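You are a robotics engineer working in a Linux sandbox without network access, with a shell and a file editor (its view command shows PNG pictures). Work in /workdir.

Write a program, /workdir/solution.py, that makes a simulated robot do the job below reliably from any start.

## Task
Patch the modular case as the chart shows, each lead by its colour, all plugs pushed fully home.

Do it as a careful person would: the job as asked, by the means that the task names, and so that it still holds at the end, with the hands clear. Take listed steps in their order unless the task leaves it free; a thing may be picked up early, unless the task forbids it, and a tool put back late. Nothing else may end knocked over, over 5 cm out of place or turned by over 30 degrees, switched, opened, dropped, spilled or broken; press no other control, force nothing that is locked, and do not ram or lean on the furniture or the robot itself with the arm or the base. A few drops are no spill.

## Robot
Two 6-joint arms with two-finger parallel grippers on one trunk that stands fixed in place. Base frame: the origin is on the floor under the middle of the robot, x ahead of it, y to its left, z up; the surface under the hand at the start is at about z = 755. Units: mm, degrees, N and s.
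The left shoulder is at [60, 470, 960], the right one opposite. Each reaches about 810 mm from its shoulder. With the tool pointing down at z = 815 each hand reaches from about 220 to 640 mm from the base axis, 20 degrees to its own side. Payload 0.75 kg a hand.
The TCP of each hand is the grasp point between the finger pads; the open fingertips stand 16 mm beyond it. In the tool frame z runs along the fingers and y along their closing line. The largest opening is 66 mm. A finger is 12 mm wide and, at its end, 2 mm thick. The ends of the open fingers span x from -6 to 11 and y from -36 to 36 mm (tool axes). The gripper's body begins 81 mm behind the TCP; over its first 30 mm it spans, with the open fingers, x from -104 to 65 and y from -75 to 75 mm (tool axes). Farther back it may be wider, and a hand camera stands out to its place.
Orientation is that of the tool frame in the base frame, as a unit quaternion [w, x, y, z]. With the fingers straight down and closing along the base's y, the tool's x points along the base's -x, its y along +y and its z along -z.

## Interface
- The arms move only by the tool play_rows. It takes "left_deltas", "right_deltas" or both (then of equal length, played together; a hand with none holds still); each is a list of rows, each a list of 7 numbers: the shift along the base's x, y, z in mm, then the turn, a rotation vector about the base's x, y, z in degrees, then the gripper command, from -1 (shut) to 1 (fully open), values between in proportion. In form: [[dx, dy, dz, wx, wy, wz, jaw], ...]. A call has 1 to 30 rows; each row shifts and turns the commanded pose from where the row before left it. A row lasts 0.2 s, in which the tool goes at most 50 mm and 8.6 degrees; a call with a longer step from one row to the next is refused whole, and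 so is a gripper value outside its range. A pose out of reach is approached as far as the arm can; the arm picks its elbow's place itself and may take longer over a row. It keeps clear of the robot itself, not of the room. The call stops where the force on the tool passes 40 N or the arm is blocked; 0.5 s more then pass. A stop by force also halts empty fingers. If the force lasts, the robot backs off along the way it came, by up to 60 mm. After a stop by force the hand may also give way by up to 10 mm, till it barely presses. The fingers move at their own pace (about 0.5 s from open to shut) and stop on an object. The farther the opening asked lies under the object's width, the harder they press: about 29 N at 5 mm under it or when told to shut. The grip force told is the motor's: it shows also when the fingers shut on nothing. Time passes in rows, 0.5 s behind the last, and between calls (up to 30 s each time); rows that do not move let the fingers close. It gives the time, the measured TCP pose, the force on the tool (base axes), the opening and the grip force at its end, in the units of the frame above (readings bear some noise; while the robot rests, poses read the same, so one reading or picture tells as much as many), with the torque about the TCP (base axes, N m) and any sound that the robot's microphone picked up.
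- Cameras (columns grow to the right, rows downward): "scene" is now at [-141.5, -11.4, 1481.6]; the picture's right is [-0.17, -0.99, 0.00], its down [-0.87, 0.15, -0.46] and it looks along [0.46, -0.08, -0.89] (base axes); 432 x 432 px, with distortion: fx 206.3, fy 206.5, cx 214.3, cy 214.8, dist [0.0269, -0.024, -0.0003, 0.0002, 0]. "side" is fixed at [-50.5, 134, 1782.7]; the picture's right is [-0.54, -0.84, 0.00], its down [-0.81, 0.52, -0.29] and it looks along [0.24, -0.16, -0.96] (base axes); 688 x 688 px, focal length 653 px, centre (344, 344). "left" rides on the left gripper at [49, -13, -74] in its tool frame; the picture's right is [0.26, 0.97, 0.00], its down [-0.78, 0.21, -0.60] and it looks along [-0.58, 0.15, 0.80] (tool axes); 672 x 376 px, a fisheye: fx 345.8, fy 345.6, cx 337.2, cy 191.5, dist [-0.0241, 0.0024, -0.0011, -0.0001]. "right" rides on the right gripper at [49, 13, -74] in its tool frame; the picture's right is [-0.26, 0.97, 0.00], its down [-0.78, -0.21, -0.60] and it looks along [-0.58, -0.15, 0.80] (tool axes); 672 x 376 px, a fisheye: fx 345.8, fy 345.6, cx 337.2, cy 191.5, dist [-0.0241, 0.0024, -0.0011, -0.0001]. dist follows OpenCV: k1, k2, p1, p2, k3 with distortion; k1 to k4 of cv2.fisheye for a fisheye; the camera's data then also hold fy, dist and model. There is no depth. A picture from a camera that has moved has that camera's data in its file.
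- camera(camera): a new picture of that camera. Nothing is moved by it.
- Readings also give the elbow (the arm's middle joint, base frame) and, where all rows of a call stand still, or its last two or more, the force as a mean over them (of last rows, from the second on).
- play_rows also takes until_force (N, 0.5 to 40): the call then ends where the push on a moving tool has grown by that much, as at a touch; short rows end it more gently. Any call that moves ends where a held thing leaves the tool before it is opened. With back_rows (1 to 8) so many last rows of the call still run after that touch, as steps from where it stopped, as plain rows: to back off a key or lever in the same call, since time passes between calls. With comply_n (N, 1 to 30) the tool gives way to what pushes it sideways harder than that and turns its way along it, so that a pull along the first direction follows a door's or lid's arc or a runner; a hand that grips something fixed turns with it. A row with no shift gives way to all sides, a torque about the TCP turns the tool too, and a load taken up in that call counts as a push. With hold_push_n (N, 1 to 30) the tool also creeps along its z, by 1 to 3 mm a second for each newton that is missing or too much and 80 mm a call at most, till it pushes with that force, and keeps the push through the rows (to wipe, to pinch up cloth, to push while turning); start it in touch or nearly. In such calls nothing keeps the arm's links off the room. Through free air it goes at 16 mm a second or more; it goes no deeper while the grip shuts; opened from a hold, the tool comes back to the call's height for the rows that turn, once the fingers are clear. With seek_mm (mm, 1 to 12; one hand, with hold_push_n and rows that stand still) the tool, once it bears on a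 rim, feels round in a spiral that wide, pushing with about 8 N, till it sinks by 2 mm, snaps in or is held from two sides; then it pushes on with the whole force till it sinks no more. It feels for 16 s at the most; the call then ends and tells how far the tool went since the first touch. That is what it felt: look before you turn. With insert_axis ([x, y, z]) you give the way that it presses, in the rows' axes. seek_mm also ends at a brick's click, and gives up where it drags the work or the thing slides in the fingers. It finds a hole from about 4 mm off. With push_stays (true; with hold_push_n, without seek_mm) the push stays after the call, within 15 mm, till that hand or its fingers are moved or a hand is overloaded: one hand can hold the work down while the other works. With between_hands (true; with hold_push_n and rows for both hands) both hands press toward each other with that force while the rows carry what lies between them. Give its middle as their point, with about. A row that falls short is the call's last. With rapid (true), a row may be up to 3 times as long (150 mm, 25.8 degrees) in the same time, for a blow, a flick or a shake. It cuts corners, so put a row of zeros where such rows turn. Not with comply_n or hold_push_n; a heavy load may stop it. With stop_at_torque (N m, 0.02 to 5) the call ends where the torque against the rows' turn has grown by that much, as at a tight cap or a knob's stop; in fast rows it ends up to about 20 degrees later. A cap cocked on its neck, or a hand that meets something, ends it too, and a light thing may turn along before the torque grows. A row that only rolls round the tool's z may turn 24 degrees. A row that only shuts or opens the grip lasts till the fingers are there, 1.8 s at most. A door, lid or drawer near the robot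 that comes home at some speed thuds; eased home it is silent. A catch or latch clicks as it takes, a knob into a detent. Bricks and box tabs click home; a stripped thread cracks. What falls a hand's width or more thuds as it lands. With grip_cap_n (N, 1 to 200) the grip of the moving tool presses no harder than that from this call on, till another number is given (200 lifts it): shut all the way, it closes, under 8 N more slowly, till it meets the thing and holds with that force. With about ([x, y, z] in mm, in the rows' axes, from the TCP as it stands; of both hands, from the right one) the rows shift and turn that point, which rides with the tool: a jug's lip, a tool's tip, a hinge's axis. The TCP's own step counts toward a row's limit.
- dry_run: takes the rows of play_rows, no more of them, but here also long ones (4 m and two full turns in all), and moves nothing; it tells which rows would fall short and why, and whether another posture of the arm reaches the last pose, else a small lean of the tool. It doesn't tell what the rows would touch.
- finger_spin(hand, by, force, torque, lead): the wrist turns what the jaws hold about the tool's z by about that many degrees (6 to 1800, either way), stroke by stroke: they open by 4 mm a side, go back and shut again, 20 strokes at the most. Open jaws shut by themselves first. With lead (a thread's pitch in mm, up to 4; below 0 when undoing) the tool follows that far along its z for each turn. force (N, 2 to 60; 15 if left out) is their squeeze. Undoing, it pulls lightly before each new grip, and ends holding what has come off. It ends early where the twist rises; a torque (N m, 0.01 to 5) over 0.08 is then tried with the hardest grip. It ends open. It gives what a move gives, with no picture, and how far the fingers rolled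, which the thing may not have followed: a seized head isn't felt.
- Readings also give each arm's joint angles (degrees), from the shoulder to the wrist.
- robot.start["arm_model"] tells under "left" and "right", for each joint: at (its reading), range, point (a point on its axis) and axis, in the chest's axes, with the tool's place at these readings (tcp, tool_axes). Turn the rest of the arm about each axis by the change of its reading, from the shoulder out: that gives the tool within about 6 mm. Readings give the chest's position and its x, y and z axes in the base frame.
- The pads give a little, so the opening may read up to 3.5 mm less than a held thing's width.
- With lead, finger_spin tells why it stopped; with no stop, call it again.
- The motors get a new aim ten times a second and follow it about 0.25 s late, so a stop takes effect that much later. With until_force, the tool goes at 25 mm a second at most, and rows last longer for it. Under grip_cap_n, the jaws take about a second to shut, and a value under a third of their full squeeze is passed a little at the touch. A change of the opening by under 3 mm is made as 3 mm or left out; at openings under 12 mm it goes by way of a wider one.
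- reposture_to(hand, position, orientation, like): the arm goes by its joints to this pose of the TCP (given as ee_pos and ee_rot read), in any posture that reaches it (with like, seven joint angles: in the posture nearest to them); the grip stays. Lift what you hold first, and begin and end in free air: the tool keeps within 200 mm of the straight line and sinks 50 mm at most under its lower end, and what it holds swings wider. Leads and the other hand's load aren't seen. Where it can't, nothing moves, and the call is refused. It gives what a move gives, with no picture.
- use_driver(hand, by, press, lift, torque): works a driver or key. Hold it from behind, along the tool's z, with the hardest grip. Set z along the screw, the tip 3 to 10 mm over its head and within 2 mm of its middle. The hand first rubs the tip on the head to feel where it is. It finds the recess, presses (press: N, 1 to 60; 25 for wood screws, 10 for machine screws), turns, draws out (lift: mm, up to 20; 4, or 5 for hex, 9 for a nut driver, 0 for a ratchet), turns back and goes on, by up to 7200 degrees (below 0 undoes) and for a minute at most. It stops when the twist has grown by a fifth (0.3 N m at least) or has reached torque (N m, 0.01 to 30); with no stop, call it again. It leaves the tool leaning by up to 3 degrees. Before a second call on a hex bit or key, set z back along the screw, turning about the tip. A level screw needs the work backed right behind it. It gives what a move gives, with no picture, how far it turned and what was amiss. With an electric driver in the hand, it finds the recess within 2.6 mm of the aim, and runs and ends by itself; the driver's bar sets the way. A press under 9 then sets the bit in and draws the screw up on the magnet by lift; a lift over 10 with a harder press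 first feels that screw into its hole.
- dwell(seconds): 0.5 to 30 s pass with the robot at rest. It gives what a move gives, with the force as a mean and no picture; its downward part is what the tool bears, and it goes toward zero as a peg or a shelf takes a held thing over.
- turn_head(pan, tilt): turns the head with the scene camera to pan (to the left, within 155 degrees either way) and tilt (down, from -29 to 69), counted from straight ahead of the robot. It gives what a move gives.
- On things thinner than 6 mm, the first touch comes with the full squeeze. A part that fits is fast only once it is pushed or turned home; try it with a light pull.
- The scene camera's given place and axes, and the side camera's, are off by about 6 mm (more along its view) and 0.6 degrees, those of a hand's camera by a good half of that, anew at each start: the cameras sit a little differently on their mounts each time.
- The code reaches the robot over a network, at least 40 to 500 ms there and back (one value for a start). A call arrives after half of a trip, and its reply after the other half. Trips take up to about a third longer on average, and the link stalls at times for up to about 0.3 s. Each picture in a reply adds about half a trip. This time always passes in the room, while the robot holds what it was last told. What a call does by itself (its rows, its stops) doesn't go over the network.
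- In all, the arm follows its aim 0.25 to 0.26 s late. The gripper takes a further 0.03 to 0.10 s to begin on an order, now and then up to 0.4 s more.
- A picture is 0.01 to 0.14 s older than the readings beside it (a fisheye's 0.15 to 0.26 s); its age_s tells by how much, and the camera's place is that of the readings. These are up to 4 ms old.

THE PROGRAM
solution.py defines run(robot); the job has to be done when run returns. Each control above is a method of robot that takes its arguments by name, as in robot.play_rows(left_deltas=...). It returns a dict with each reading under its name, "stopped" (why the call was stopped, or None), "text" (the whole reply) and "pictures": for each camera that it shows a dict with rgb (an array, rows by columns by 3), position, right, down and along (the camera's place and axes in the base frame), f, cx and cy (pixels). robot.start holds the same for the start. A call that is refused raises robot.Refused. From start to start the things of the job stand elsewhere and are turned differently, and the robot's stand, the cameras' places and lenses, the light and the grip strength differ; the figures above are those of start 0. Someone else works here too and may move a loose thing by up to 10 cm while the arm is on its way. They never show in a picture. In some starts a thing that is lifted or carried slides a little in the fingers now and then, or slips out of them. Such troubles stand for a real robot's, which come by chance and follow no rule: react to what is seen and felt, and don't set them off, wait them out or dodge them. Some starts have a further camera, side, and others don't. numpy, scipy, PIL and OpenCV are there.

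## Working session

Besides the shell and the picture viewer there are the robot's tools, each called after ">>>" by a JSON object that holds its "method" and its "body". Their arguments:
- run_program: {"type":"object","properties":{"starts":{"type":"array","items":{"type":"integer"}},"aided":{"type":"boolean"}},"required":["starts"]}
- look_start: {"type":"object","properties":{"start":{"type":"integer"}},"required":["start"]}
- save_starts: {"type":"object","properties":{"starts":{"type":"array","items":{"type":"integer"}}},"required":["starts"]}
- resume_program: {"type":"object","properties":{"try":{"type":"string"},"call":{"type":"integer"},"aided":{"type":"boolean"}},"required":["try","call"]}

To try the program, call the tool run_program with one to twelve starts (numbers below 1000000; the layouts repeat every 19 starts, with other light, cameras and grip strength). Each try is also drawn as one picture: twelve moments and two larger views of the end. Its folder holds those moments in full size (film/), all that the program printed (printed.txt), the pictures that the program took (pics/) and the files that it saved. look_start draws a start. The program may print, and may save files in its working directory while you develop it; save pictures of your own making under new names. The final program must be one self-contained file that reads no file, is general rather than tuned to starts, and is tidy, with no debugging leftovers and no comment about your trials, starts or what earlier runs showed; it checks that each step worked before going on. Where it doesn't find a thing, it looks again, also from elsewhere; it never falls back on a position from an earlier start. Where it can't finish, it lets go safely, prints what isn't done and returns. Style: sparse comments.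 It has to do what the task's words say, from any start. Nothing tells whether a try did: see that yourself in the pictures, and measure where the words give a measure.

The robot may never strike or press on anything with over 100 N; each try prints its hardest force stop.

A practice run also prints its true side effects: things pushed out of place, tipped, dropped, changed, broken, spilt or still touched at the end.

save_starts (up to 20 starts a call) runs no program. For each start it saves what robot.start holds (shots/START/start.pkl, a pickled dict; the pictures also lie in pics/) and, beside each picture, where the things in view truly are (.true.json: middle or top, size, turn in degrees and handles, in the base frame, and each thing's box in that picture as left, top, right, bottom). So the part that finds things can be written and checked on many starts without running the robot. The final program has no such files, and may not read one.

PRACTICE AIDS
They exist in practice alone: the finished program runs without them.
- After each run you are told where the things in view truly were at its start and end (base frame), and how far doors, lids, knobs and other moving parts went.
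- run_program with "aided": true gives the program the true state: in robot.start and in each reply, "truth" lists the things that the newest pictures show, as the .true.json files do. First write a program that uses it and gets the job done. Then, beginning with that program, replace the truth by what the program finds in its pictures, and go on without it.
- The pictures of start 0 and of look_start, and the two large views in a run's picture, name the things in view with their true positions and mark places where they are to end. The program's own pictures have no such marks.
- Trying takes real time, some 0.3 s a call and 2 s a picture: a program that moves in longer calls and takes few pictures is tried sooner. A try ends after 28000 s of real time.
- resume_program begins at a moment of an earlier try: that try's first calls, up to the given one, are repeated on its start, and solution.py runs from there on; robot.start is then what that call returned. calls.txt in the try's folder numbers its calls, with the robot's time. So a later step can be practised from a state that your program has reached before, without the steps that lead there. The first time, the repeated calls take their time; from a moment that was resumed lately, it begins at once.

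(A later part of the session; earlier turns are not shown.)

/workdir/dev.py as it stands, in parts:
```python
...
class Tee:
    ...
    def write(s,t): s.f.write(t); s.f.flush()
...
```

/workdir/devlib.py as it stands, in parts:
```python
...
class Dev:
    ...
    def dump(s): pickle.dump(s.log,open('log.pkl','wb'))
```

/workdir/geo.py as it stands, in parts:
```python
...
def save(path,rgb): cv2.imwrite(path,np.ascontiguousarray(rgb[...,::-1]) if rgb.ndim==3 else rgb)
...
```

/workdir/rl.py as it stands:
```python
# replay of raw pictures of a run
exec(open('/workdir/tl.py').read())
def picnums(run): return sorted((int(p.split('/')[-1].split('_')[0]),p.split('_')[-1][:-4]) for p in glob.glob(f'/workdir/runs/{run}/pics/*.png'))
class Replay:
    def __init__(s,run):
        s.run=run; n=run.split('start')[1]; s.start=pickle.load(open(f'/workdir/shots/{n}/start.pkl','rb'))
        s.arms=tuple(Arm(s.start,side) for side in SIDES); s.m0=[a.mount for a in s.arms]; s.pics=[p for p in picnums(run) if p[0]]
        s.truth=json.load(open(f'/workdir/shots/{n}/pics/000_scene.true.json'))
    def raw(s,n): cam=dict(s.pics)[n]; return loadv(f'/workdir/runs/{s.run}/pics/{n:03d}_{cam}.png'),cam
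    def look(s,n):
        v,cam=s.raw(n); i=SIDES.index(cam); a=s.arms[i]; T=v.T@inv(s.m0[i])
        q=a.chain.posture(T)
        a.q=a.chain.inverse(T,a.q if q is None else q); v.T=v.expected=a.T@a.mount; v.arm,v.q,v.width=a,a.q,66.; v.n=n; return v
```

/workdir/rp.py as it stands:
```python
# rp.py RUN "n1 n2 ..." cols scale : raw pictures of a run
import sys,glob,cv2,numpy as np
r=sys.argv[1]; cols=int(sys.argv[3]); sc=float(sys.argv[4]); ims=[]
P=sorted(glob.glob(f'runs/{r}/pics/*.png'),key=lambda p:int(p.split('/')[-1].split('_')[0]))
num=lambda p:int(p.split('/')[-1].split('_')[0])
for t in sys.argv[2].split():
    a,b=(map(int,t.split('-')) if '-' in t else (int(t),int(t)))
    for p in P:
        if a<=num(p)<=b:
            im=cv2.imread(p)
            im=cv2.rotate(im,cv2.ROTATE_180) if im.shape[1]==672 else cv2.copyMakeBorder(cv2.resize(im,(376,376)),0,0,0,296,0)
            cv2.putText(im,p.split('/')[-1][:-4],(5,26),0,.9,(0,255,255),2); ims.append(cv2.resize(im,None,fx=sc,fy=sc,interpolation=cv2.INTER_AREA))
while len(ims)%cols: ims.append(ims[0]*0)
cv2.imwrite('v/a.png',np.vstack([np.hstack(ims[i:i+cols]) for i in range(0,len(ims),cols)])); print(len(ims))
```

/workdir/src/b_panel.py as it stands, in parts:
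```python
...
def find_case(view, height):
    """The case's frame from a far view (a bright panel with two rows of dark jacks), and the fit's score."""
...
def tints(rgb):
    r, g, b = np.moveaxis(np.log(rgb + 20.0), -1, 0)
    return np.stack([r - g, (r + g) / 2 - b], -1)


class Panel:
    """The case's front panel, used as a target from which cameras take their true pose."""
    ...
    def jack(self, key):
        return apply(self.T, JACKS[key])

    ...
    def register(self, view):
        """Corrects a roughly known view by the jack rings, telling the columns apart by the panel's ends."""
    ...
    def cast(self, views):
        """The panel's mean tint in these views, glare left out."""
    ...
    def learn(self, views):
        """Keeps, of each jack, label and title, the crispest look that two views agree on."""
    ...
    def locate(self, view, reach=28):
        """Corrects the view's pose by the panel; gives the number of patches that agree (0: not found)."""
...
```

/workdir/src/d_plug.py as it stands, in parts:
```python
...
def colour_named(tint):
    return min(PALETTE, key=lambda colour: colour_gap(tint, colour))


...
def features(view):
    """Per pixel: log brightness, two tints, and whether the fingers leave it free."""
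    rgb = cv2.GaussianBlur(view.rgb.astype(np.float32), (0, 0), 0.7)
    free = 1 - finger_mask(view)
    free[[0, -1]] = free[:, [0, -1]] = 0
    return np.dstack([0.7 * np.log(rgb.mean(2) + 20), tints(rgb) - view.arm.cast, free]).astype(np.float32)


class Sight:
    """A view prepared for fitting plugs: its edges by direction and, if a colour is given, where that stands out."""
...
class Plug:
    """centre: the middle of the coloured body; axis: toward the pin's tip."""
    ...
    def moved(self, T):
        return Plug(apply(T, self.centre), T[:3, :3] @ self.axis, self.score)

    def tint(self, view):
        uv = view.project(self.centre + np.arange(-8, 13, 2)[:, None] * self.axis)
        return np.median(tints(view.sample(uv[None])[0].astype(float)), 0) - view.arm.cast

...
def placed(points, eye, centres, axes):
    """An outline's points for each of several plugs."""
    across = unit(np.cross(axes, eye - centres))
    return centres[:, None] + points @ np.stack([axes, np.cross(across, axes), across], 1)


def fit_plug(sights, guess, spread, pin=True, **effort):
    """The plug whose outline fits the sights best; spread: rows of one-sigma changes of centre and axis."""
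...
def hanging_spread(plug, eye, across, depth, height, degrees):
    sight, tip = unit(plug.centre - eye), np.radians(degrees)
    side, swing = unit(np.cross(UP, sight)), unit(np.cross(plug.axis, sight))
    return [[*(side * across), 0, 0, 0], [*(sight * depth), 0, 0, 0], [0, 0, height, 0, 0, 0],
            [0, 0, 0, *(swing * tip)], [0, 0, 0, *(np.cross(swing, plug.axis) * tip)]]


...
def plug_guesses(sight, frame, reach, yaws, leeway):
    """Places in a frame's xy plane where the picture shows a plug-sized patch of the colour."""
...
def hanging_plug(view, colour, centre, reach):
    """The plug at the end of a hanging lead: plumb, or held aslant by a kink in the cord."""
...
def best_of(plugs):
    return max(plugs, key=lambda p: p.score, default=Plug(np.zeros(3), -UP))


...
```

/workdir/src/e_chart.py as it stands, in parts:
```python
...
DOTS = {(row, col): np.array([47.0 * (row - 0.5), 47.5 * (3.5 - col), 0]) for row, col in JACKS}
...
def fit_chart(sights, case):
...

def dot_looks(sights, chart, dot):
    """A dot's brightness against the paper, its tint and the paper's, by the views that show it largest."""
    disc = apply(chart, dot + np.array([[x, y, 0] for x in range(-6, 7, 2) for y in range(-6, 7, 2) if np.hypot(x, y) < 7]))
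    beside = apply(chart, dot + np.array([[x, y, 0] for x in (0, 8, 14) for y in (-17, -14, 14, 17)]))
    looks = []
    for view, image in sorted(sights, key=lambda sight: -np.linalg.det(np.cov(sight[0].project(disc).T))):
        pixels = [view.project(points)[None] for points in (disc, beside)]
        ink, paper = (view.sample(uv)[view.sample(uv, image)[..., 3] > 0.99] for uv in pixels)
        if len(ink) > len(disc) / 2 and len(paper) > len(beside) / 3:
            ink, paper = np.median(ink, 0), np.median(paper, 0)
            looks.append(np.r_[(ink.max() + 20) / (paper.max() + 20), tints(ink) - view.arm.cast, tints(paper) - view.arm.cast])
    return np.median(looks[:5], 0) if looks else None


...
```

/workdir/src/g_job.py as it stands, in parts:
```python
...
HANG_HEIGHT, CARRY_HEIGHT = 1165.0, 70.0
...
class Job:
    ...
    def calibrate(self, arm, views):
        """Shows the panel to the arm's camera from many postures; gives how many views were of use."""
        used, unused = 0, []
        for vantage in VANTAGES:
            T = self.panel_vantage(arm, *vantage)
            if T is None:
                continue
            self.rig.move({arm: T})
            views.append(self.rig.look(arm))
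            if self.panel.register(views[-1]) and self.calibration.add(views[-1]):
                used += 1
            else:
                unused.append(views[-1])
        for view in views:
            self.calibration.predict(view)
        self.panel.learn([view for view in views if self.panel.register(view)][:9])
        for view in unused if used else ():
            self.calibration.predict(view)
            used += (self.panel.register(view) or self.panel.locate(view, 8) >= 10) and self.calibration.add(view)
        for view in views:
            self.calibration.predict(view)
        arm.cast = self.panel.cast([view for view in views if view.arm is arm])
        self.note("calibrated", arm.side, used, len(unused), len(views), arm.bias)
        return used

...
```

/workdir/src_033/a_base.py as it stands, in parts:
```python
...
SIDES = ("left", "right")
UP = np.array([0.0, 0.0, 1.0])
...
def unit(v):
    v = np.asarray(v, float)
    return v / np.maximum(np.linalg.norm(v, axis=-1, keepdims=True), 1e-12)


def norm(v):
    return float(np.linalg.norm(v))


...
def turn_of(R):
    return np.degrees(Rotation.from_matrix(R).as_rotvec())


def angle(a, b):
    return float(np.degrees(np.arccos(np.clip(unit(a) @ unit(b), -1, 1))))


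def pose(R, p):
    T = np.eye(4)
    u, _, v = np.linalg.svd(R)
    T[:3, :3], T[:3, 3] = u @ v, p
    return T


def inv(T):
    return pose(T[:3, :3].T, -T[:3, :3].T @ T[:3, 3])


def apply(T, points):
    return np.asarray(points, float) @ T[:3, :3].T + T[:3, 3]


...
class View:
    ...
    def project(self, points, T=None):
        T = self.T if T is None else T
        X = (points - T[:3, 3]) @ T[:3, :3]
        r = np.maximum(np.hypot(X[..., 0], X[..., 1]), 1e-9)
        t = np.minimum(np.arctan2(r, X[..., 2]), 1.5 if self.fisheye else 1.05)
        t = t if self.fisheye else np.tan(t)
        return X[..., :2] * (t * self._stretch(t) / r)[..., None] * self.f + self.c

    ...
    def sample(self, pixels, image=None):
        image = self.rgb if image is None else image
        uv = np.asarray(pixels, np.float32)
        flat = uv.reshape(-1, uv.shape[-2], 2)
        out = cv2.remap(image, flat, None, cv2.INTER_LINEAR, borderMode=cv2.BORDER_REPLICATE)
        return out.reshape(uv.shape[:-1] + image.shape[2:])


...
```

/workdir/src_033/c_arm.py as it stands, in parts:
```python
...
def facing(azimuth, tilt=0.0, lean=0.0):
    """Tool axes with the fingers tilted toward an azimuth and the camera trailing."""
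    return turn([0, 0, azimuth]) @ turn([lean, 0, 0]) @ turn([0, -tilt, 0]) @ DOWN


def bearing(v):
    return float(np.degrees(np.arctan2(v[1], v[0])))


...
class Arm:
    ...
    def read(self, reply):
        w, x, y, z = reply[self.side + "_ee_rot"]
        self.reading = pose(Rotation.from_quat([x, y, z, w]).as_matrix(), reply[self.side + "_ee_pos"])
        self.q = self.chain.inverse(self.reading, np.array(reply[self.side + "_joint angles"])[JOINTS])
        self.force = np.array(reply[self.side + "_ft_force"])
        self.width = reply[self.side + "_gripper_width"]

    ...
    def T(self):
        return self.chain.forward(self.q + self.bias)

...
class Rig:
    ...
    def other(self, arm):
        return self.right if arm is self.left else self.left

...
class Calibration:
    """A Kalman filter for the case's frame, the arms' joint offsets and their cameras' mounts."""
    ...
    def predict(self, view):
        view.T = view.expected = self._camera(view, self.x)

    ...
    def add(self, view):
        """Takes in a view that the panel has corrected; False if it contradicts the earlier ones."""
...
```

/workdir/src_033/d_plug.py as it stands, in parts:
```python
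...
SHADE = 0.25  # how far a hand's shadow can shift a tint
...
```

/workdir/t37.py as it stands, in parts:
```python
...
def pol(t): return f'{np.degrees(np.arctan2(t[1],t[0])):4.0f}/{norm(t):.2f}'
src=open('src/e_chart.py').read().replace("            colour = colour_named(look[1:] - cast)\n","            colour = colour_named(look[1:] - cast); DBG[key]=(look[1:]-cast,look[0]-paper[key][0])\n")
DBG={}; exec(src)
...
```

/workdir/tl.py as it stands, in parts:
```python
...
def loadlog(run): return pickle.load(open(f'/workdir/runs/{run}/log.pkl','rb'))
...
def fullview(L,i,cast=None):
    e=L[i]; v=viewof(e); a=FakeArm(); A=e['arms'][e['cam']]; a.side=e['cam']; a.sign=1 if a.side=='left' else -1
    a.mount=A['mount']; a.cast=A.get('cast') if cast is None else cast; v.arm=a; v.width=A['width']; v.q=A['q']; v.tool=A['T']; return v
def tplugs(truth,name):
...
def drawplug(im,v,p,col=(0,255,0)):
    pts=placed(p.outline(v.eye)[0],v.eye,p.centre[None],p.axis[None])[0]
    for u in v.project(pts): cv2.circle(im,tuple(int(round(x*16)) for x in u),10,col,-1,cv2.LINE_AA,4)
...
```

```bash
cd /workdir && python3 - <<'EOF'
p='src/e_chart.py'; s=open(p).read()
a=s.index('def dot_looks')
s=s[:a]+'''def dot_look(sights, chart, dot):
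    """A dot's brightness against the paper, its tint and the paper's; None if no view shows it."""
    disc = [[x, y, 0] for x in range(-6, 7, 2) for y in range(-6, 7, 2) if np.hypot(x, y) < 7]
    beside = [[x, y, 0] for x in (0, 8, 14) for y in (-17, -14, 14, 17)]
    looks = []
    for view, image in sights:
        ink, paper = (view.sample(view.project(apply(chart, dot + points))[None], image)[0] for points in (disc, beside))
        ink, paper = ink[ink[:, 3] > 0.99], paper[paper[:, 3] > 0.99]
        if len(ink) > len(disc) / 2 and len(paper) > len(beside) / 3:
            ink, paper = np.median(ink, 0), np.median(paper, 0)
            looks.append([ink[0] - paper[0], *ink[1:3], *paper[1:3]])
    return np.median(looks, 0) if looks else None


def read_chart(views, case):
    """The chart's frame, and the jacks whose dots bear each colour; a dull dark dot is a free jack."""
    sights = [(view, features(view)) for view in views]
    chart = fit_chart(sights, case)
    looks = {key: look for key, dot in DOTS.items() if (look := dot_look(sights, chart, dot)) is not None}
    marked = {}
    for key, look in looks.items():
        tint = look[1:3] - np.mean([other[3:] for other in looks.values()], 0)
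        if norm(tint) > 0.36 or look[0] > -0.22:
            marked.setdefault(colour_named(tint), []).append(key)
    return chart, marked
'''
open(p,'w').write(s)
EOF
sed -i 's/dot_looks/dot_look/; s/        if c!=.no.:/        B[gains].setdefault(c+"S",[]).append(norm(t))\n&/' t60.py; time python3 t60.py
```

```text
026_start21 (3, 1) (0, 2) white blue -110 0.25 0.011930823
026_start21 (3, 3) (0, 2) white blue -101 0.29 0.009061933
026_start1016 (3, 3) (0, 2) white white -100 0.24 0.011099577
023_start26 (1, 3) (0, 2) white white -96 0.24 0.013381481
023_start26 (3, 3) (0, 2) white blue -97 0.26 0.010532618
(1, 1) {'green': [-0.39, -0.17], 'greenS': [0.44, 0.6], 'purple': [-0.3, -0.16], 'purpleS': [0.62, 0.77], 'white': [-0.14, 0.04], 'whiteS': [0.07, 0.19], 'orange': [-0.16, -0.1], 'orangeS': [0.64, 0.85], 'no': [-0.65, -0.38], 'noS': [0.06, 0.25], 'blue': [-0.32, -0.16], 'blueS': [0.58, 0.93], 'red': [-0.41, -0.29], 'redS': [0.86, 1.01]} 
    {'green': 0.4, 'purple': 0.52, 'white': 0.1, 'orange': 0.28, 'blue': 0.5, 'red': 0.27}
(3, 1) {'green': [-0.37, -0.07], 'greenS': [0.42, 0.61], 'purple': [-0.29, -0.11], 'purpleS': [0.6, 0.81], 'white': [-0.12, 0.04], 'whiteS': [0.07, 0.25], 'orange': [-0.16, -0.1], 'orangeS': [0.64, 0.9], 'no': [-0.65, -0.36], 'noS': [0.03, 0.25], 'blue': [-0.32, -0.15], 'blueS': [0.55, 0.95], 'red': [-0.41, -0.29], 'redS': [0.76, 1.11]} 
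    {'green': 0.25, 'purple': 0.52, 'white': -0.01, 'orange': 0.28, 'blue': 0.48, 'red': 0.27}
(1, 3) {'green': [-0.39, -0.15], 'greenS': [0.4, 0.6], 'purple': [-0.28, -0.11], 'purpleS': [0.62, 0.84], 'white': [-0.1, 0.03], 'whiteS': [0.04, 0.24], 'orange': [-0.17, -0.1], 'orangeS': [0.63, 0.87], 'no': [-0.66, -0.38], 'noS': [0.02, 0.28], 'blue': [-0.32, -0.08], 'blueS': [0.44, 0.91], 'red': [-0.4, -0.28], 'redS': [0.82, 1.05]} 
    {'green': 0.33, 'purple': 0.49, 'white': 0.02, 'orange': 0.32, 'blue': 0.39, 'red': 0.28}
(3, 3) {'green': [-0.37, -0.07], 'greenS': [0.4, 0.58], 'purple': [-0.26, -0.1], 'purpleS': [0.62, 0.84], 'white': [-0.1, 0.03], 'whiteS': [0.04, 0.29], 'orange': [-0.18, -0.1], 'orangeS': [0.63, 0.85], 'no': [-0.66, -0.37], 'noS': [0.02, 0.33], 'blue': [-0.33, -0.08], 'blueS': [0.4, 0.89], 'red': [-0.4, -0.29], 'redS': [0.79, 1.13]} 
    {'green': 0.16, 'purple': 0.49, 'white': -0.09, 'orange': 0.35, 'blue': 0.33, 'red': 0.25}
(0.35, 0.35) {'green': [-0.35, -0.15], 'greenS': [0.42, 0.55], 'purple': [-0.27, -0.16], 'purpleS': [0.59, 0.7], 'white': [-0.13, 0.04], 'whiteS': [0.07, 0.17], 'orange': [-0.15, -0.09], 'orangeS': [0.62, 0.76], 'no': [-0.6, -0.37], 'noS': [0.05, 0.25], 'blue': [-0.29, -0.15], 'blueS': [0.54, 0.85], 'red': [-0.38, -0.26], 'redS': [0.79, 0.92]} 
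    {'green': 0.36, 'purple': 0.5, 'white': 0.13, 'orange': 0.24, 'blue': 0.48, 'red': 0.26}
real	0m54.591s
user	0m54.781s
sys	0m0.467s
```

```bash
cd /workdir && python3 - <<'EOF'
p='src/e_chart.py'; s=open(p).read()
s=s.replace('''        if norm(tint) > 0.36 or look[0] > -0.22:
            marked.setdefault(colour_named(tint), []).append(key)
''','''        colour = colour_named(tint) if norm(tint) > 0.36 else "white"
        if colour != "white" or look[0] > -0.25:
            marked.setdefault(colour, []).append(key)
''')
open(p,'w').write(s)
p='src/d_plug.py'; s=open(p).read()
s=s.replace('''        uv = view.project(self.centre + np.arange(-8, 13, 2)[:, None] * self.axis)
        return np.median(tints(view.sample(uv[None])[0].astype(float)), 0) - view.arm.cast''','''        body = np.array([[along, 0, across] for along in range(-8, 13, 2) for across in (-3.5, 0, 3.5)])
        uv = view.project(placed(body, view.eye, self.centre[None], self.axis[None]))
        return np.median(tints(view.sample(uv)[0].astype(float)), 0) - view.arm.cast''')
open(p,'w').write(s)
p='src/g_job.py'; s=open(p).read()
s=s.replace("self.panel.learn([view for view in views if self.panel.register(view)][:9])","self.panel.learn([view for view in views if self.panel.register(view)])")
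s=s.replace('''        for view in unused if used else ():
            self.calibration.predict(view)
            used += (self.panel.register(view) or self.panel.locate(view, 8) >= 10) and self.calibration.add(view)''','''        for view in unused:
            self.calibration.predict(view)
            found = self.panel.register(view) or self.panel.locate(view, 8 if used else 28) >= 10
            used += found and self.calibration.add(view)''')
open(p,'w').write(s)
EOF
python3 t54.py; diff src_025/d_plug.py src_033/d_plug.py; python3 tline.py 033_start2093 100 420; cat runs/033_start2093/printed.txt; cat runs/033_start2091/printed.txt
```

```text
46 11 True; 49 9 True; 53 7 True; 57 13 True; 61 13 True; 64 10 True; 68 7 True; 72 0 0; 76 7 True; learn 45 [ 0.61 -0.02  0.1  -1.69 -0.9  -4.53]
37 23 24 31 32 22 24 20 22 cast [0.   0.02]
{'green': [(0, 0), (1, 5)], 'purple': [(0, 1), (1, 6)], 'white': [(0, 2), (1, 3), (1, 7)], 'orange': [(0, 3), (0, 7)], 'blue': [(0, 5)], 'red': [(1, 0), (1, 2)]}
[('green', 133, 0.46), ('purple', -30, 0.67), ('orange', 75, 0.58), ('blue', -115, 0.46), ('orange', 78, 0.44), ('red', 33, 0.91), ('red', 34, 0.93), ('green', 135, 0.37), ('purple', -32, 0.54)]
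46 red 0.47 [ -5.8  248.52 -44.4 ] 28 0.67
46 red 0.45 [-41.62 251.04 -44.32] 28 0.74
46 green 0.51 [ 30.16 291.   -44.17] 145 0.37
49 red 0.53 [ -5.84 247.95 -44.11] 27 0.73
49 red 0.52 [-41.57 250.09 -44.05] 35 0.71
49 orange 0.55 [142.67 267.5  -44.26] 75 0.64
49 orange 0.46 [107.19 267.66 -44.27] 84 0.4
49 orange 0.43 [159.16 173.82 -44.11] 73 0.35
64 orange 0.54 [144.27 268.15 -44.25] 75 0.53
64 orange 0.43 [108.31 267.78 -44.29] 79 0.41
7 12 True; 10 12 True; 14 14 True; 18 15 True; 21 12 True; 25 12 True; 29 7 True; 33 8 True; 36 7 True; learn 56 [ 0.62  0.09 -0.29 -1.01 -2.57 -0.33]
43 33 48 49 41 39 26 23 22 cast [0.02 0.06]
46 11 True; 49 9 True; 53 7 True; 57 13 True; 61 14 True; 64 10 True; 68 7 True; 72 0 0; 76 7 True; learn 56 [ 0.2  -0.03  0.1  -1.69 -0.9  -4.45]
42 22 25 34 30 22 24 22 22 cast [0.   0.01]
{'green': [(0, 0), (1, 5)], 'purple': [(0, 1), (1, 6)], 'white': [(0, 2), (1, 3)], 'orange': [(0, 3), (0, 7)], 'blue': [(0, 5), (1, 7)], 'red': [(1, 0), (1, 2)]}
[('green', 134, 0.42), ('purple', -36, 0.62), ('orange', 73, 0.64), ('blue', -118, 0.65), ('orange', 70, 0.71), ('red', 35, 0.82), ('red', 31, 0.92), ('green', 148, 0.42), ('purple', -41, 0.64), ('blue', -115, 0.58)]
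10 purple 0.43 [ 145.21 -271.8   -44.45] -46 0.45
10 white 0.58 [  -5.07 -244.13  -44.73] -105 0.09
10 white 0.56 [ -42.18 -245.87  -44.55] -105 0.09
46 red 0.47 [ -5.9  248.48 -44.36] 28 0.67
46 red 0.45 [-41.67 251.07 -44.34] 28 0.74
46 green 0.51 [ 30.09 291.03 -44.24] 145 0.37
49 red 0.53 [ -5.78 248.   -44.15] 27 0.73
49 red 0.52 [-41.52 250.12 -44.07] 35 0.71
49 orange 0.55 [142.74 267.52 -44.26] 74 0.64
49 orange 0.47 [107.3  267.64 -44.23] 84 0.39
49 orange 0.43 [159.29 173.82 -44.2 ] 73 0.36
64 orange 0.54 [144.33 268.2  -44.27] 75 0.53
64 orange 0.44 [107.96 268.42 -44.24] 79 0.45
151,154c151,154
<     away = unit((plug.centre - eye) * [1, 1, 0])
<     side, tip = np.cross(UP, away), np.radians(degrees)
<     return [[*(side * across), 0, 0, 0], [*(unit(plug.centre - eye) * depth), 0, 0, 0], [0, 0, height, 0, 0, 0],
<             [0, 0, 0, *(side * tip)], [0, 0, 0, *(away * tip)]]
---
>     sight, tip = unit(plug.centre - eye), np.radians(degrees)
>     side, swing = unit(np.cross(UP, sight)), unit(np.cross(plug.axis, sight))
>     return [[*(side * across), 0, 0, 0], [*(sight * depth), 0, 0, 0], [0, 0, height, 0, 0, 0],
>             [0, 0, 0, *(swing * tip)], [0, 0, 0, *(np.cross(swing, plug.axis) * tip)]]
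192a193
>     """The plug at the end of a hanging lead: plumb, or held aslant by a kink in the cord."""
195,197c196,204
<     plugs = [fit_plug([sight], guess, hanging_spread(guess, view.eye, 2, 15, 3, 5), first=4000, size=150, seeds=3)
<              for guess in plug_guesses(sight, frame, reach, range(156, 205, 8), SHADE)]
<     return best_of(plug for plug in plugs if angle(plug.axis, -UP) < 18)
---
> 
>     def likeliest(most, pitches, *spread):
>         flat = itertools.islice(plug_guesses(sight, frame, reach, range(180 - most, 181 + most, 8), SHADE), 12 // len(pitches))
>         guesses = [Plug(guess.centre, guess.axis + pitch * toward) for guess in flat for pitch in pitches]
>         plugs = [fit_plug([sight], p, hanging_spread(p, view.eye, *spread), first=4000, size=170, seeds=3) for p in guesses]
>         return best_of(plug for plug in plugs if angle(plug.axis, -UP) < most)
> 
>     plumb, aslant = likeliest(16, [0], 2, 15, 3, 5), likeliest(64, [-0.7, 0, 0.7], 3, 18, 4, 14)
>     return aslant if aslant.score > plumb.score + 0.04 else plumb
246 246 77l@101 81l@107 89l@125 93l@129 102l@139 109l@150 117r@166 120r@170 122r@173 125r@178 129r@182 136r@190 140r@198 141l@199 146l@205 149l@210 153l@214 164l@226 175l@241 194l@264 201r@276 205r@280 208r@284 218r@295 227r@308 240r@325 248r@340 251r@344 260r@355 267r@365 273l@382 276l@386 279l@392 282l@396 287l@405 291r@409
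white lead: the hanging plug was lost from sight
white lead: the hanging plug was lost from sight
white lead: the hanging plug was lost from sight
white lead: the hanging plug was lost from sight
white lead: the hanging plug was lost from sight
white lead: a plug sat badly in the fingers
orange lead: the fingers missed the plug
Patched and seen to be home: green, purple, white, orange, blue, red.
white lead: the fingers missed the plug
white lead: the robot stopped in row 15 (left hand): the force on the tool passed its limit at 40 N (the readings are from after the stop)
white lead: the robot stopped in row 5 (right hand): the held thing left the tool
white lead: the hanging plug was not seen at rest where the hand can take it
white lead: the hanging plug was not seen at rest where the hand can take it
white lead: the hanging plug was not seen at rest where the hand can take it
white lead: the hanging plug was not seen at rest where the hand can take it
white lead: the hanging plug was not seen at rest where the hand can take it
Patched and seen to be home: green, purple, white, orange, blue, red.
```

```bash
cd /workdir && cat >> rl.py <<'EOF'
def calibrated(run):
    R=Replay(run); far=R.raw(R.pics[0][0])[0]; P=Panel(find_case(far,806)[1]); C=Calibration(P,R.arms); views=[]
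    for n,c in R.pics[1:20]:
        v=R.look(n); views.append(v); P.register(v) and C.add(v)
    for v in views: C.predict(v)
    for a in R.arms: a.cast=P.cast([v for v in views if v.arm is a])
    R.panel=P; return R
EOF
cat > t61.py <<'EOF'
exec(open('rl.py').read())
ims=[]
for run,ns in (('033_start2093',(273,276)),('033_start2091',(269,272,275))):
    R=calibrated(run); print([p for p in R.pics if 260<p[0]<290])
    for n in ns:
        if n not in dict(R.pics): continue
        v=R.look(n); centre=np.array([min(145,R.panel.T[0,3]-165),4,HANG_HEIGHT-255]); sight=Sight(v,'white'); toward=unit((v.eye-centre)*[1,1,0]); frame=pose(np.array([UP,np.cross(toward,UP),toward]).T,centre)
        im=v.rgb.copy()
        for g in plug_guesses(sight,frame,70,range(164,197,8),SHADE):
            p=fit_plug([sight],g,hanging_spread(g,v.eye,2,15,3,5),first=4000,size=170,seeds=3); print(n,g.centre-centre,round(p.score,2),p.centre-centre,round(angle(p.axis,-UP))); cv2.circle(im,tuple(np.int32(v.project(g.centre))),3,(255,0,0),-1)
        p=hanging_plug(v,'white',centre,70); print('->',round(p.score,2),p.centre-centre,p.axis); drawplug(im,v,p); ims.append(im[::-1,::-1])
save('v/a.png',np.vstack([np.hstack((ims+[ims[0]*0])[i:i+2]) for i in range(0,len(ims),2)]))
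EOF
python3 t61.py
```

```text
[(267, 'right'), (273, 'left'), (276, 'left'), (279, 'left'), (282, 'left'), (287, 'left')]
273 [-32.05  -7.16  52.21] 0.51 [-30.43 -44.21  42.13] 7
273 [-55.22 -12.33 -39.49] 0.31 [-63.79  -3.61 -35.98] 3
273 [-53.69 -11.99 -58.4 ] 0.22 [-62.04 -17.89 -62.46] 5
273 [  0.26   0.06 -19.01] 0.27 [-1.3   2.29 -3.09] 11
273 [-3.88 -0.87 -7.16] 0.35 [-8.46  5.83 -1.35] 14
-> 0.51 [-30.18 -45.65  41.97] [ 0.04  0.1  -0.99]
276 [-31.57  -7.05  52.22] 0.51 [-30.33 -44.61  42.58] 1
276 [-55.22 -12.33 -39.69] 0.31 [-64.02  -7.61 -38.35] 3
276 [-53.7  -11.99 -57.8 ] 0.22 [-62.08 -13.55 -58.13] 4
276 [  0.25   0.06 -18.96] 0.21 [  0.88   4.04 -17.68] 8
276 [-3.79 -0.85 -7.29] 0.33 [-8.86  9.17  0.14] 13
276 [-8.52 -1.9  62.37] 0.37 [  2.39 -48.65  52.99] 28
-> 0.51 [-30.21 -44.92  42.51] [ 0.    0.01 -1.  ]
[(261, 'right'), (268, 'left'), (270, 'left'), (272, 'left'), (275, 'left'), (278, 'left'), (281, 'left'), (285, 'left')]
272 [ 21.93   4.63 -31.55] 0.44 [ 32.64 -28.21 -47.08] 22
272 [ 4.31  0.91 12.73] 0.57 [  8.96 -16.94   6.19] 6
272 [-30.08  -6.35  56.06] 0.4 [-31.54   4.73  54.98] 13
272 [-55.41 -11.69 -26.42] 0.23 [-59.69  -5.29 -20.29] 12
-> 0.57 [  9.   -17.14   6.12] [ 0.01 -0.1  -1.  ]
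275 [ 3.02  0.64 11.68] 0.58 [  7.05 -13.13   7.23] 6
275 [ 21.43   4.52 -29.54] 0.43 [ 34.02 -34.4  -48.11] 20
275 [-30.08  -6.35  56.04] 0.42 [-30.23 -46.19  41.92] 18
275 [-55.41 -11.7  -26.57] 0.22 [-56.93 -12.64 -26.68] 11
275 [67.18 14.18 -3.7 ] 0.33 [74.26 14.5  -2.63] 21
275 [ 6.46  1.36 55.86] 0.34 [ 13.07 -17.2   52.31] 24
-> 0.58 [  7.04 -13.37   7.16] [ 0.01 -0.11 -0.99]
```

View /workdir/v/a.png

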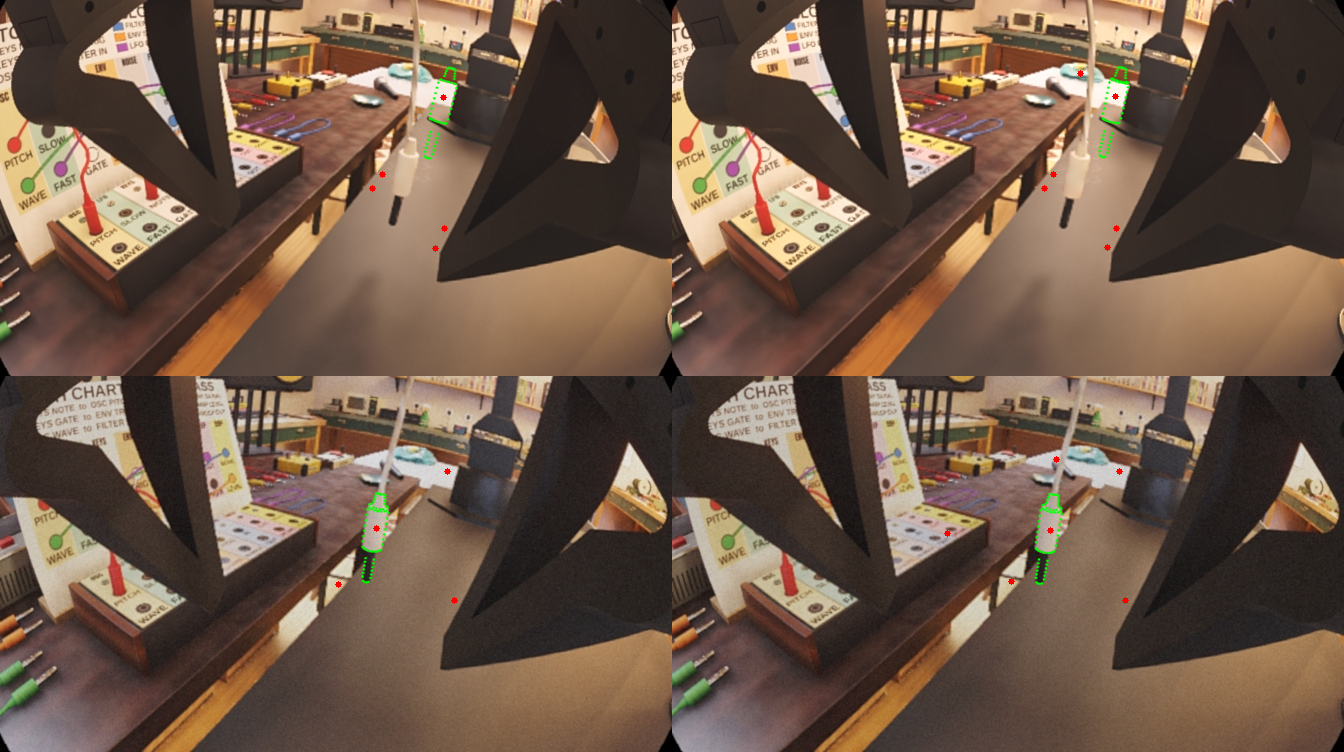

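```bash
cd /workdir && cat > t62.py <<'EOF'
exec(open('rl.py').read())
out=[]
for run in sorted(os.listdir('runs')):
    if int(run[:3])<22 or not os.path.exists(f'runs/{run}/log.pkl'): continue
    L=loadlog(run)
    for i,e in enumerate(L):
        if e['name'].split('/')[-1]!='await_hanging' or 'colour' not in e: continue
        if i+1<len(L) and L[i+1]['name']==e['name']: continue
        H=e['arms']['left' if e['cam']=='right' else 'right']['T']; centre=H[:3,3]-55*unit(H[:3,0]*[1,1,0])-255*UP
        tp=[t for t in tplugs(e['truth'],e['colour']) if norm(t[0]-centre)<100]
        if tp and tp[0][1] is not None: true=Plug(tp[0][0]-10*tp[0][1],tp[0][1]); src='truth'
        elif tp: true=Plug(tp[0][0]+10*UP,-UP); src='pos'
        elif e['colour']=='purple': true=Plug(*e['plug']); src='fit'
        else: continue
        e={k:v for k,v in e.items() if k!='truth'}
        out.append(dict(run=run,i=i,e=e,centre=centre,true=(true.centre,true.axis),src=src,tilt=tp[0][2] if tp else None))
pickle.dump(out,open('hang.pkl','wb')); print(len(out))
q=[0,1,5,50,95,99,100]
for cam in SIDES:
    A=np.array([d['true'][0]-d['centre'] for d in out if d['e']['cam']==cam and d['src']!='fit']); print(cam,len(A),'\n',np.percentile(A,q,axis=0).T)
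print('tilt',np.percentile([d['tilt'] for d in out if d['tilt'] is not None],q))
print('fit tilt',np.percentile([angle(d['e']['plug'][1],-UP) for d in out],q))
for d in out:
    if d['e']['colour']=='white':
        v=fullview([d['e']],0); t=Plug(*d['e']['plug']).tint(v); print(f"({bearing(t):.0f},{norm(t):.2f})",end=' ')
EOF
python3 t62.py; cat > t63.py <<'EOF'
exec(open('rl.py').read())
R=calibrated('033_start2093'); v=R.look(273); print(v.arm.cast, tints(v.rgb[376-176,672-403].astype(float))-v.arm.cast)
EOF
python3 t63.py; python3 rp.py 033_start2091 "268-300" 3 0.8
```

```text
133
left 47 
 [[-25.49 -23.84 -20.83  -0.44  15.66  23.93  29.6 ]
 [-26.86 -25.99 -23.29 -16.82  -9.48  -8.17  -7.44]
 [ -0.55  -0.05   1.75   5.58  18.58  24.65  25.83]]
right 72 
 [[-37.57 -35.6  -27.45   4.06  16.33  18.6   19.39]
 [  1.46   5.94  10.07  17.99  26.39  28.19  28.95]
 [-12.33 -10.94  -8.74   2.83  10.08  24.91  30.02]]
tilt [ 2.   2.   3.   3.  36.3 44.  47. ]
fit tilt [ 0.41  0.72  1.39  4.35 33.15 43.98 47.82]
(37,0.07) (-48,0.04) (11,0.05) (9,0.07) (-30,0.04) (39,0.10) (38,0.08) (-14,0.08) (-77,0.09) (-86,0.07) (32,0.09) (41,0.05) (-83,0.06) (-9,0.04) (-26,0.03) (33,0.06) (-2,0.04) (29,0.08) (13,0.13) (-20,0.04) [0.1  0.22] [ 0.02 -0.01]
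9
```

View /workdir/v/a.png

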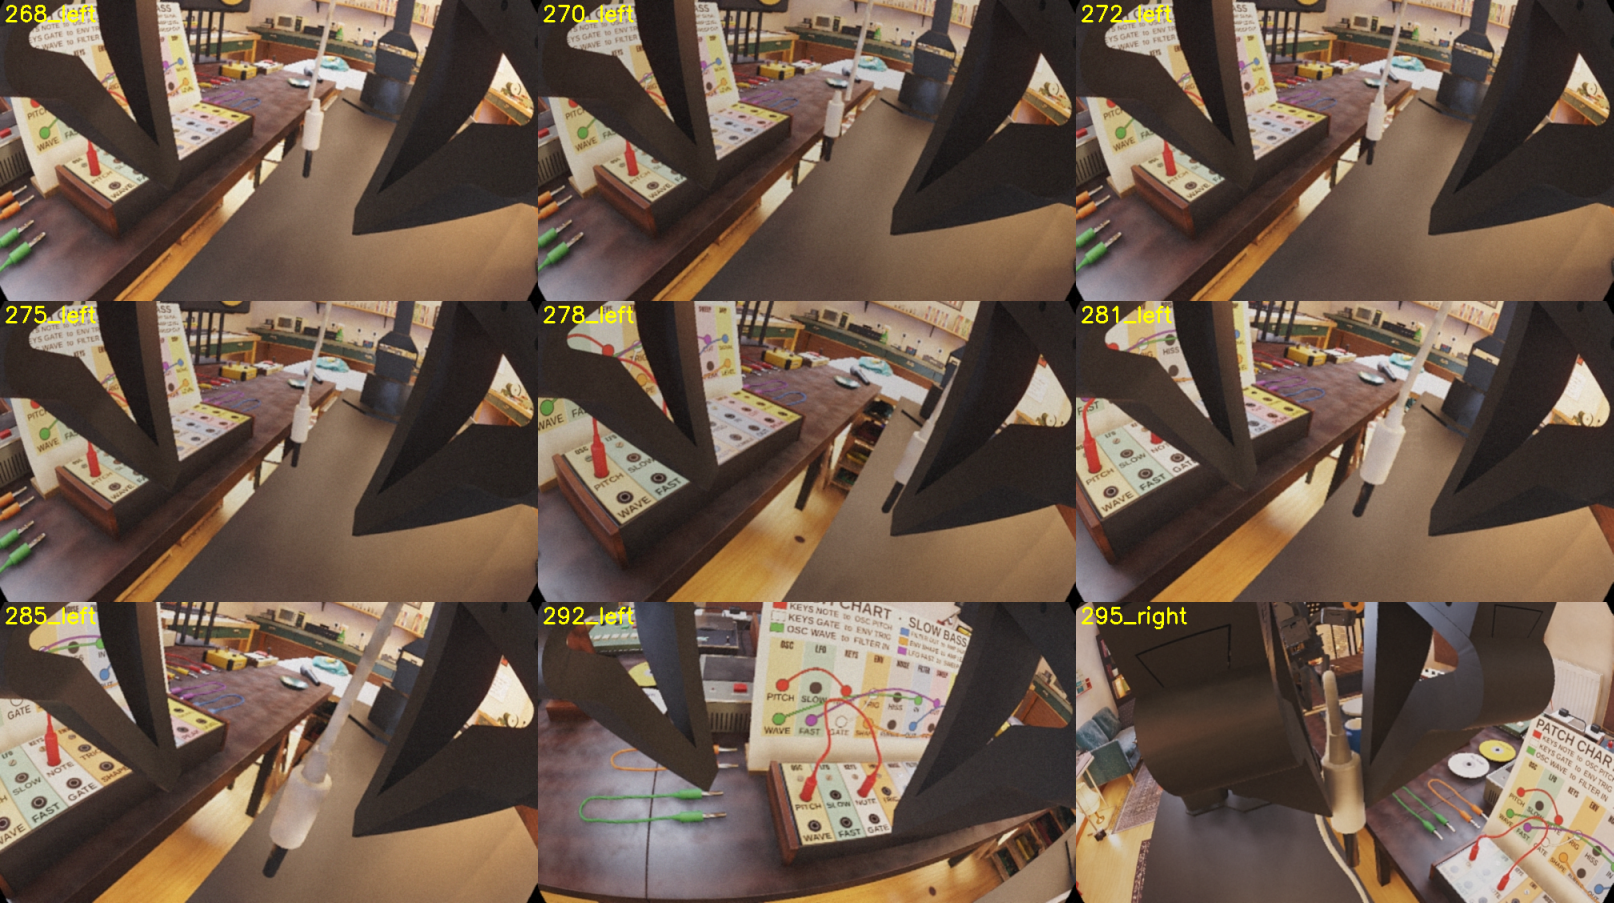

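```bash
cd /workdir && cat > t64.py <<'EOF'
exec(open('rl.py').read())
R=calibrated('033_start2091'); ims=[]; centre=np.array([min(145,R.panel.T[0,3]-165),4,HANG_HEIGHT-255])
p=Plug(centre+[7,-15,7],-UP)
for n in (268,270,272,275,278,281,285):
    v=R.look(n); s=Sight(v,'white'); im=v.rgb.copy()
    f=best_of(fit_plug([s],p,hanging_spread(p,v.eye,6,8,4,4),first=20000,size=200,seeds=6) for _ in range(2))
    print(n,round(f.score,2),f.centre-centre,f.axis,'tool',f.moved(inv(v.arm.T)).centre,v.arm.T[:3,3]-centre,turn_of(v.arm.T[:3,:3]@facing(-80,27).T)); drawplug(im,v,f); ims.append(im[::-1,::-1][:,150:520])
save('v/a.png',np.vstack([np.hstack((ims+[ims[0]*0])[i:i+4]) for i in range(0,len(ims),4)]))
EOF
python3 t64.py; sed -n 264,296p runs/033_start2091/calls.txt | cut -c1-150; grep -h " there " runs/026*/out.txt | head -20 | cut -c1-220
```

```text
268 0.6 [-4.97 -5.71  6.97] [-0.06  0.01 -1.  ] tool [-103.34  -10.77   92.3 ] [-17.57 128.08  42.4 ] [0.01 0.3  0.05]
270 0.57 [ 13.98 -20.68   6.72] [ 0.02 -0.08 -1.  ] tool [-119.35    5.27  100.62] [-17.57 128.08  42.4 ] [0.01 0.3  0.05]
272 0.57 [  9.18 -17.76   5.87] [ 0.01 -0.09 -1.  ] tool [-115.65    1.06   99.72] [-17.57 128.08  42.4 ] [0.01 0.3  0.05]
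275 0.58 [  7.41 -14.51   6.66] [ 0.01 -0.1  -1.  ] tool [-112.86   -0.11   97.45] [-17.57 128.08  42.4 ] [0.01 0.3  0.05]
278 0.45 [  9.73 -16.8    5.2 ] [-0.01 -0.1  -1.  ] tool [-56.79 -51.08  52.86] [49.36 66.24 18.  ] [-1.61  9.18  0.32]
281 0.55 [  9.86 -18.24   5.33] [-0.01 -0.08 -1.  ] tool [-36.3   -9.99  33.34] [13.33 30.58 16.86] [-1.51  9.2   0.13]
285 0.55 [ 10.66 -20.92   4.2 ] [-0.01 -0.06 -1.  ] tool [  0.54 -12.35  17.26] [ 23.81 -11.13  17.68] [-1.59  8.91 -0.01]
264 339.7 s play_rows
265 340.8 s dwell
266 340.8 s camera
267 343.3 s dwell
268 343.4 s camera
269 346.7 s play_rows
270 347.7 s dwell
271 347.8 s camera
272 349.5 s play_rows
273 350.6 s dwell
274 350.6 s camera
275 352.2 s play_rows
276 353.8 s play_rows
277 354.6 s play_rows
278 355.6 s dwell
279 355.7 s camera
280 357.5 s play_rows
281 361.1 s play_rows
282 363.2 s play_rows
283 364.6 s play_rows
284 367.3 s play_rows
285 368.7 s play_rows
286 369.8 s dwell
287 369.8 s camera
288 371.3 s play_rows
289 372.4 s dwell
290 372.4 s camera
291 376.1 s play_rows
292 378.1 s play_rows
293 380.4 s play_rows
294 386.2 s play_rows
295 387.2 s dwell
296 387.3 s camera
#114 t=157 p33 there [0.65 c=[155.9 -14.9 894.2] ax=[-0.04, -0.03, -1.0]]  [  4.3 -12.1  14.4] [ 0.7  0.6 -1.3]
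#241 t=301 p59 there [0.70 c=[129.2  -9.  901.2] ax=[-0.01, -0.03, -1.0]] | T z=893 err=[ 2.  -3.4 -1.8] tilt 2.2/3 [ 3.1 12.5 15.2] [-0.4  0.2 -0.6]
#273 t=342 p68 there [0.59 c=[124.5  20.2 937.2] ax=[0.68, 0.21, -0.7]] | T z=929 err=[2.4 1.3 1.3] tilt 45.7/47 [ 1.8 -0.4 13.5] [-0.3 -0.5  0.2]
#112 t=166 p29 there [0.64 c=[132.3   8.4 905.2] ax=[0.02, 0.05, -1.0]] | T z=895 err=[ 3.5 -3.   0.2] tilt 3.2/3 [  4.4 -12.4  17. ] [ 0.9 -0.   1.2]
#243 t=337 p54 there [0.49 c=[126.6  -8.2 906.8] ax=[0.02, -0.06, -1.0]] | T z=897 err=[ 1.8 -3.8 -0.2] tilt 3.5/3 [ 2.5 11.8 16.6] [-1.  -0.6  0.8]
#103 t=149 p28 there [0.67 c=[137.2   8.3 903.6] ax=[-0.0, 0.07, -1.0]] | T z=893 err=[ 3.2 -4.   0.6] tilt 4.0/3 [ 5.7 13.4 13. ] [ 2.3  0.9 -2.9]
#108 t=153 p29 there [0.66 c=[137.5   8.6 903.6] ax=[-0.0, 0.06, -1.0]] | T z=893 err=[ 3.5 -3.8  0.6] tilt 3.7/3 [ 2.2 11.6 16.3] [-1.2 -0.8  0.3]
#223 t=296 p53 there [0.41 c=[113.7  -2.4 908.5] ax=[0.03, -0.06, -1.0]] | T z=896 err=[3.  0.  2.5] tilt 3.9/2 [ 3.1 12.6 13.9] [-0.2  0.2 -2. ]
#338 t=439 p76 there [0.66 c=[119.4   1.  891.9] ax=[-0.0, 0.05, -1.0]] | T z=882 err=[ 3.3 -3.5 -0.1] tilt 2.7/3 [  4.  -11.2  15.7] [ 0.4  1.1 -0.1]
#109 t=150 p30 there [0.61 c=[131.3   6.3 904.5] ax=[0.01, 0.05, -1.0]] | T z=895 err=[-0.6  0.8 -0.5] tilt 3.0/3 [  1.3 -13.9  16.8] [-2.2 -1.6  0.9]
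#171 t=232 p47 there [0.50 c=[133.9 -16.4 927.9] ax=[0.47, -0.5, -0.73]] | T z=919 err=[ 1.6 -3.4  1.7] tilt 43.5/44 [ 5.5  0.5 12.1] [ 3.5  0.5 -1.1]
#174 t=234 p48 there [0.48 c=[134.1 -16.9 927.7] ax=[0.47, -0.51, -0.72]] | T z=919 err=[ 1.8 -4.   1.5] tilt 43.9/44 [ 2.7  0.1 14.4] [0.7 0.1 1.2]
#368 t=472 p80 there [0.36 c=[132.   -5.1 910.6] ax=[0.02, -0.07, -1.0]] | T z=898 err=[-0.8 -0.8  2.6] tilt 4.3/3 [ 3.9 12.2 15.4] [ 0.5 -0.2 -0.4]
#495 t=620 p107 there [0.60 c=[132.2  10.6 896.2] ax=[-0.0, 0.05, -1.0]] | T z=887 err=[ 0.2  1.1 -0.8] tilt 2.8/3 [  1.5 -12.5  18.3] [-1.9 -0.1  2.5]
#604 t=752 p126 there [0.57 c=[120.1  24.8 899. ] ax=[0.27, 0.1, -0.96]] | T z=890 err=[ 0.8  0.8 -0.6] tilt 16.8/17 [  4.9 -12.6  15.6] [ 0.1 -0.3 -0.3]
#109 t=148 p28 there [0.63 c=[155.9   6.1 895.7] ax=[-0.02, 0.05, -1.0]] | T z=885 err=[-0.3 -1.4  0.7] tilt 3.3/3 [ 6.1 12.  16.1] [ 2.5 -0.4  0.3]
#402 t=604 p86 there [0.69 c=[135.5   0.9 904.9] ax=[0.01, 0.07, -1.0]] | T z=893 err=[-1.4 -2.5  2. ] tilt 3.9/3 [  5.2 -10.7  17.2] [1.7 1.6 1.3]
#438 t=655 p95 there [0.55 c=[129.6 -11.6 922.1] ax=[0.29, -0.62, -0.73]] | T z=915 err=[ 0.5 -1.8 -0.2] tilt 43.0/44 [ 3.4  0.4 11.8] [ 1.5  0.4 -1.5]
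#642 t=950 p133 there [0.55 c=[131.3   6.5 918.3] ax=[0.16, 0.62, -0.77]] | T z=910 err=[-0.  -0.4  0.6] tilt 39.6/39 [  4.4 -11.8  11.3] [ 0.4  0.5 -2.9]
#199 t=338 p43 there [0.44 c=[158.2  -6.1 920.9] ax=[0.33, 0.59, -0.73]] | T z=913 err=[ 2.5 -5.1  0.6] tilt 42.8/42 [ 3.1 -0.4 13.5] [ 1.2 -0.4  0.1]
```

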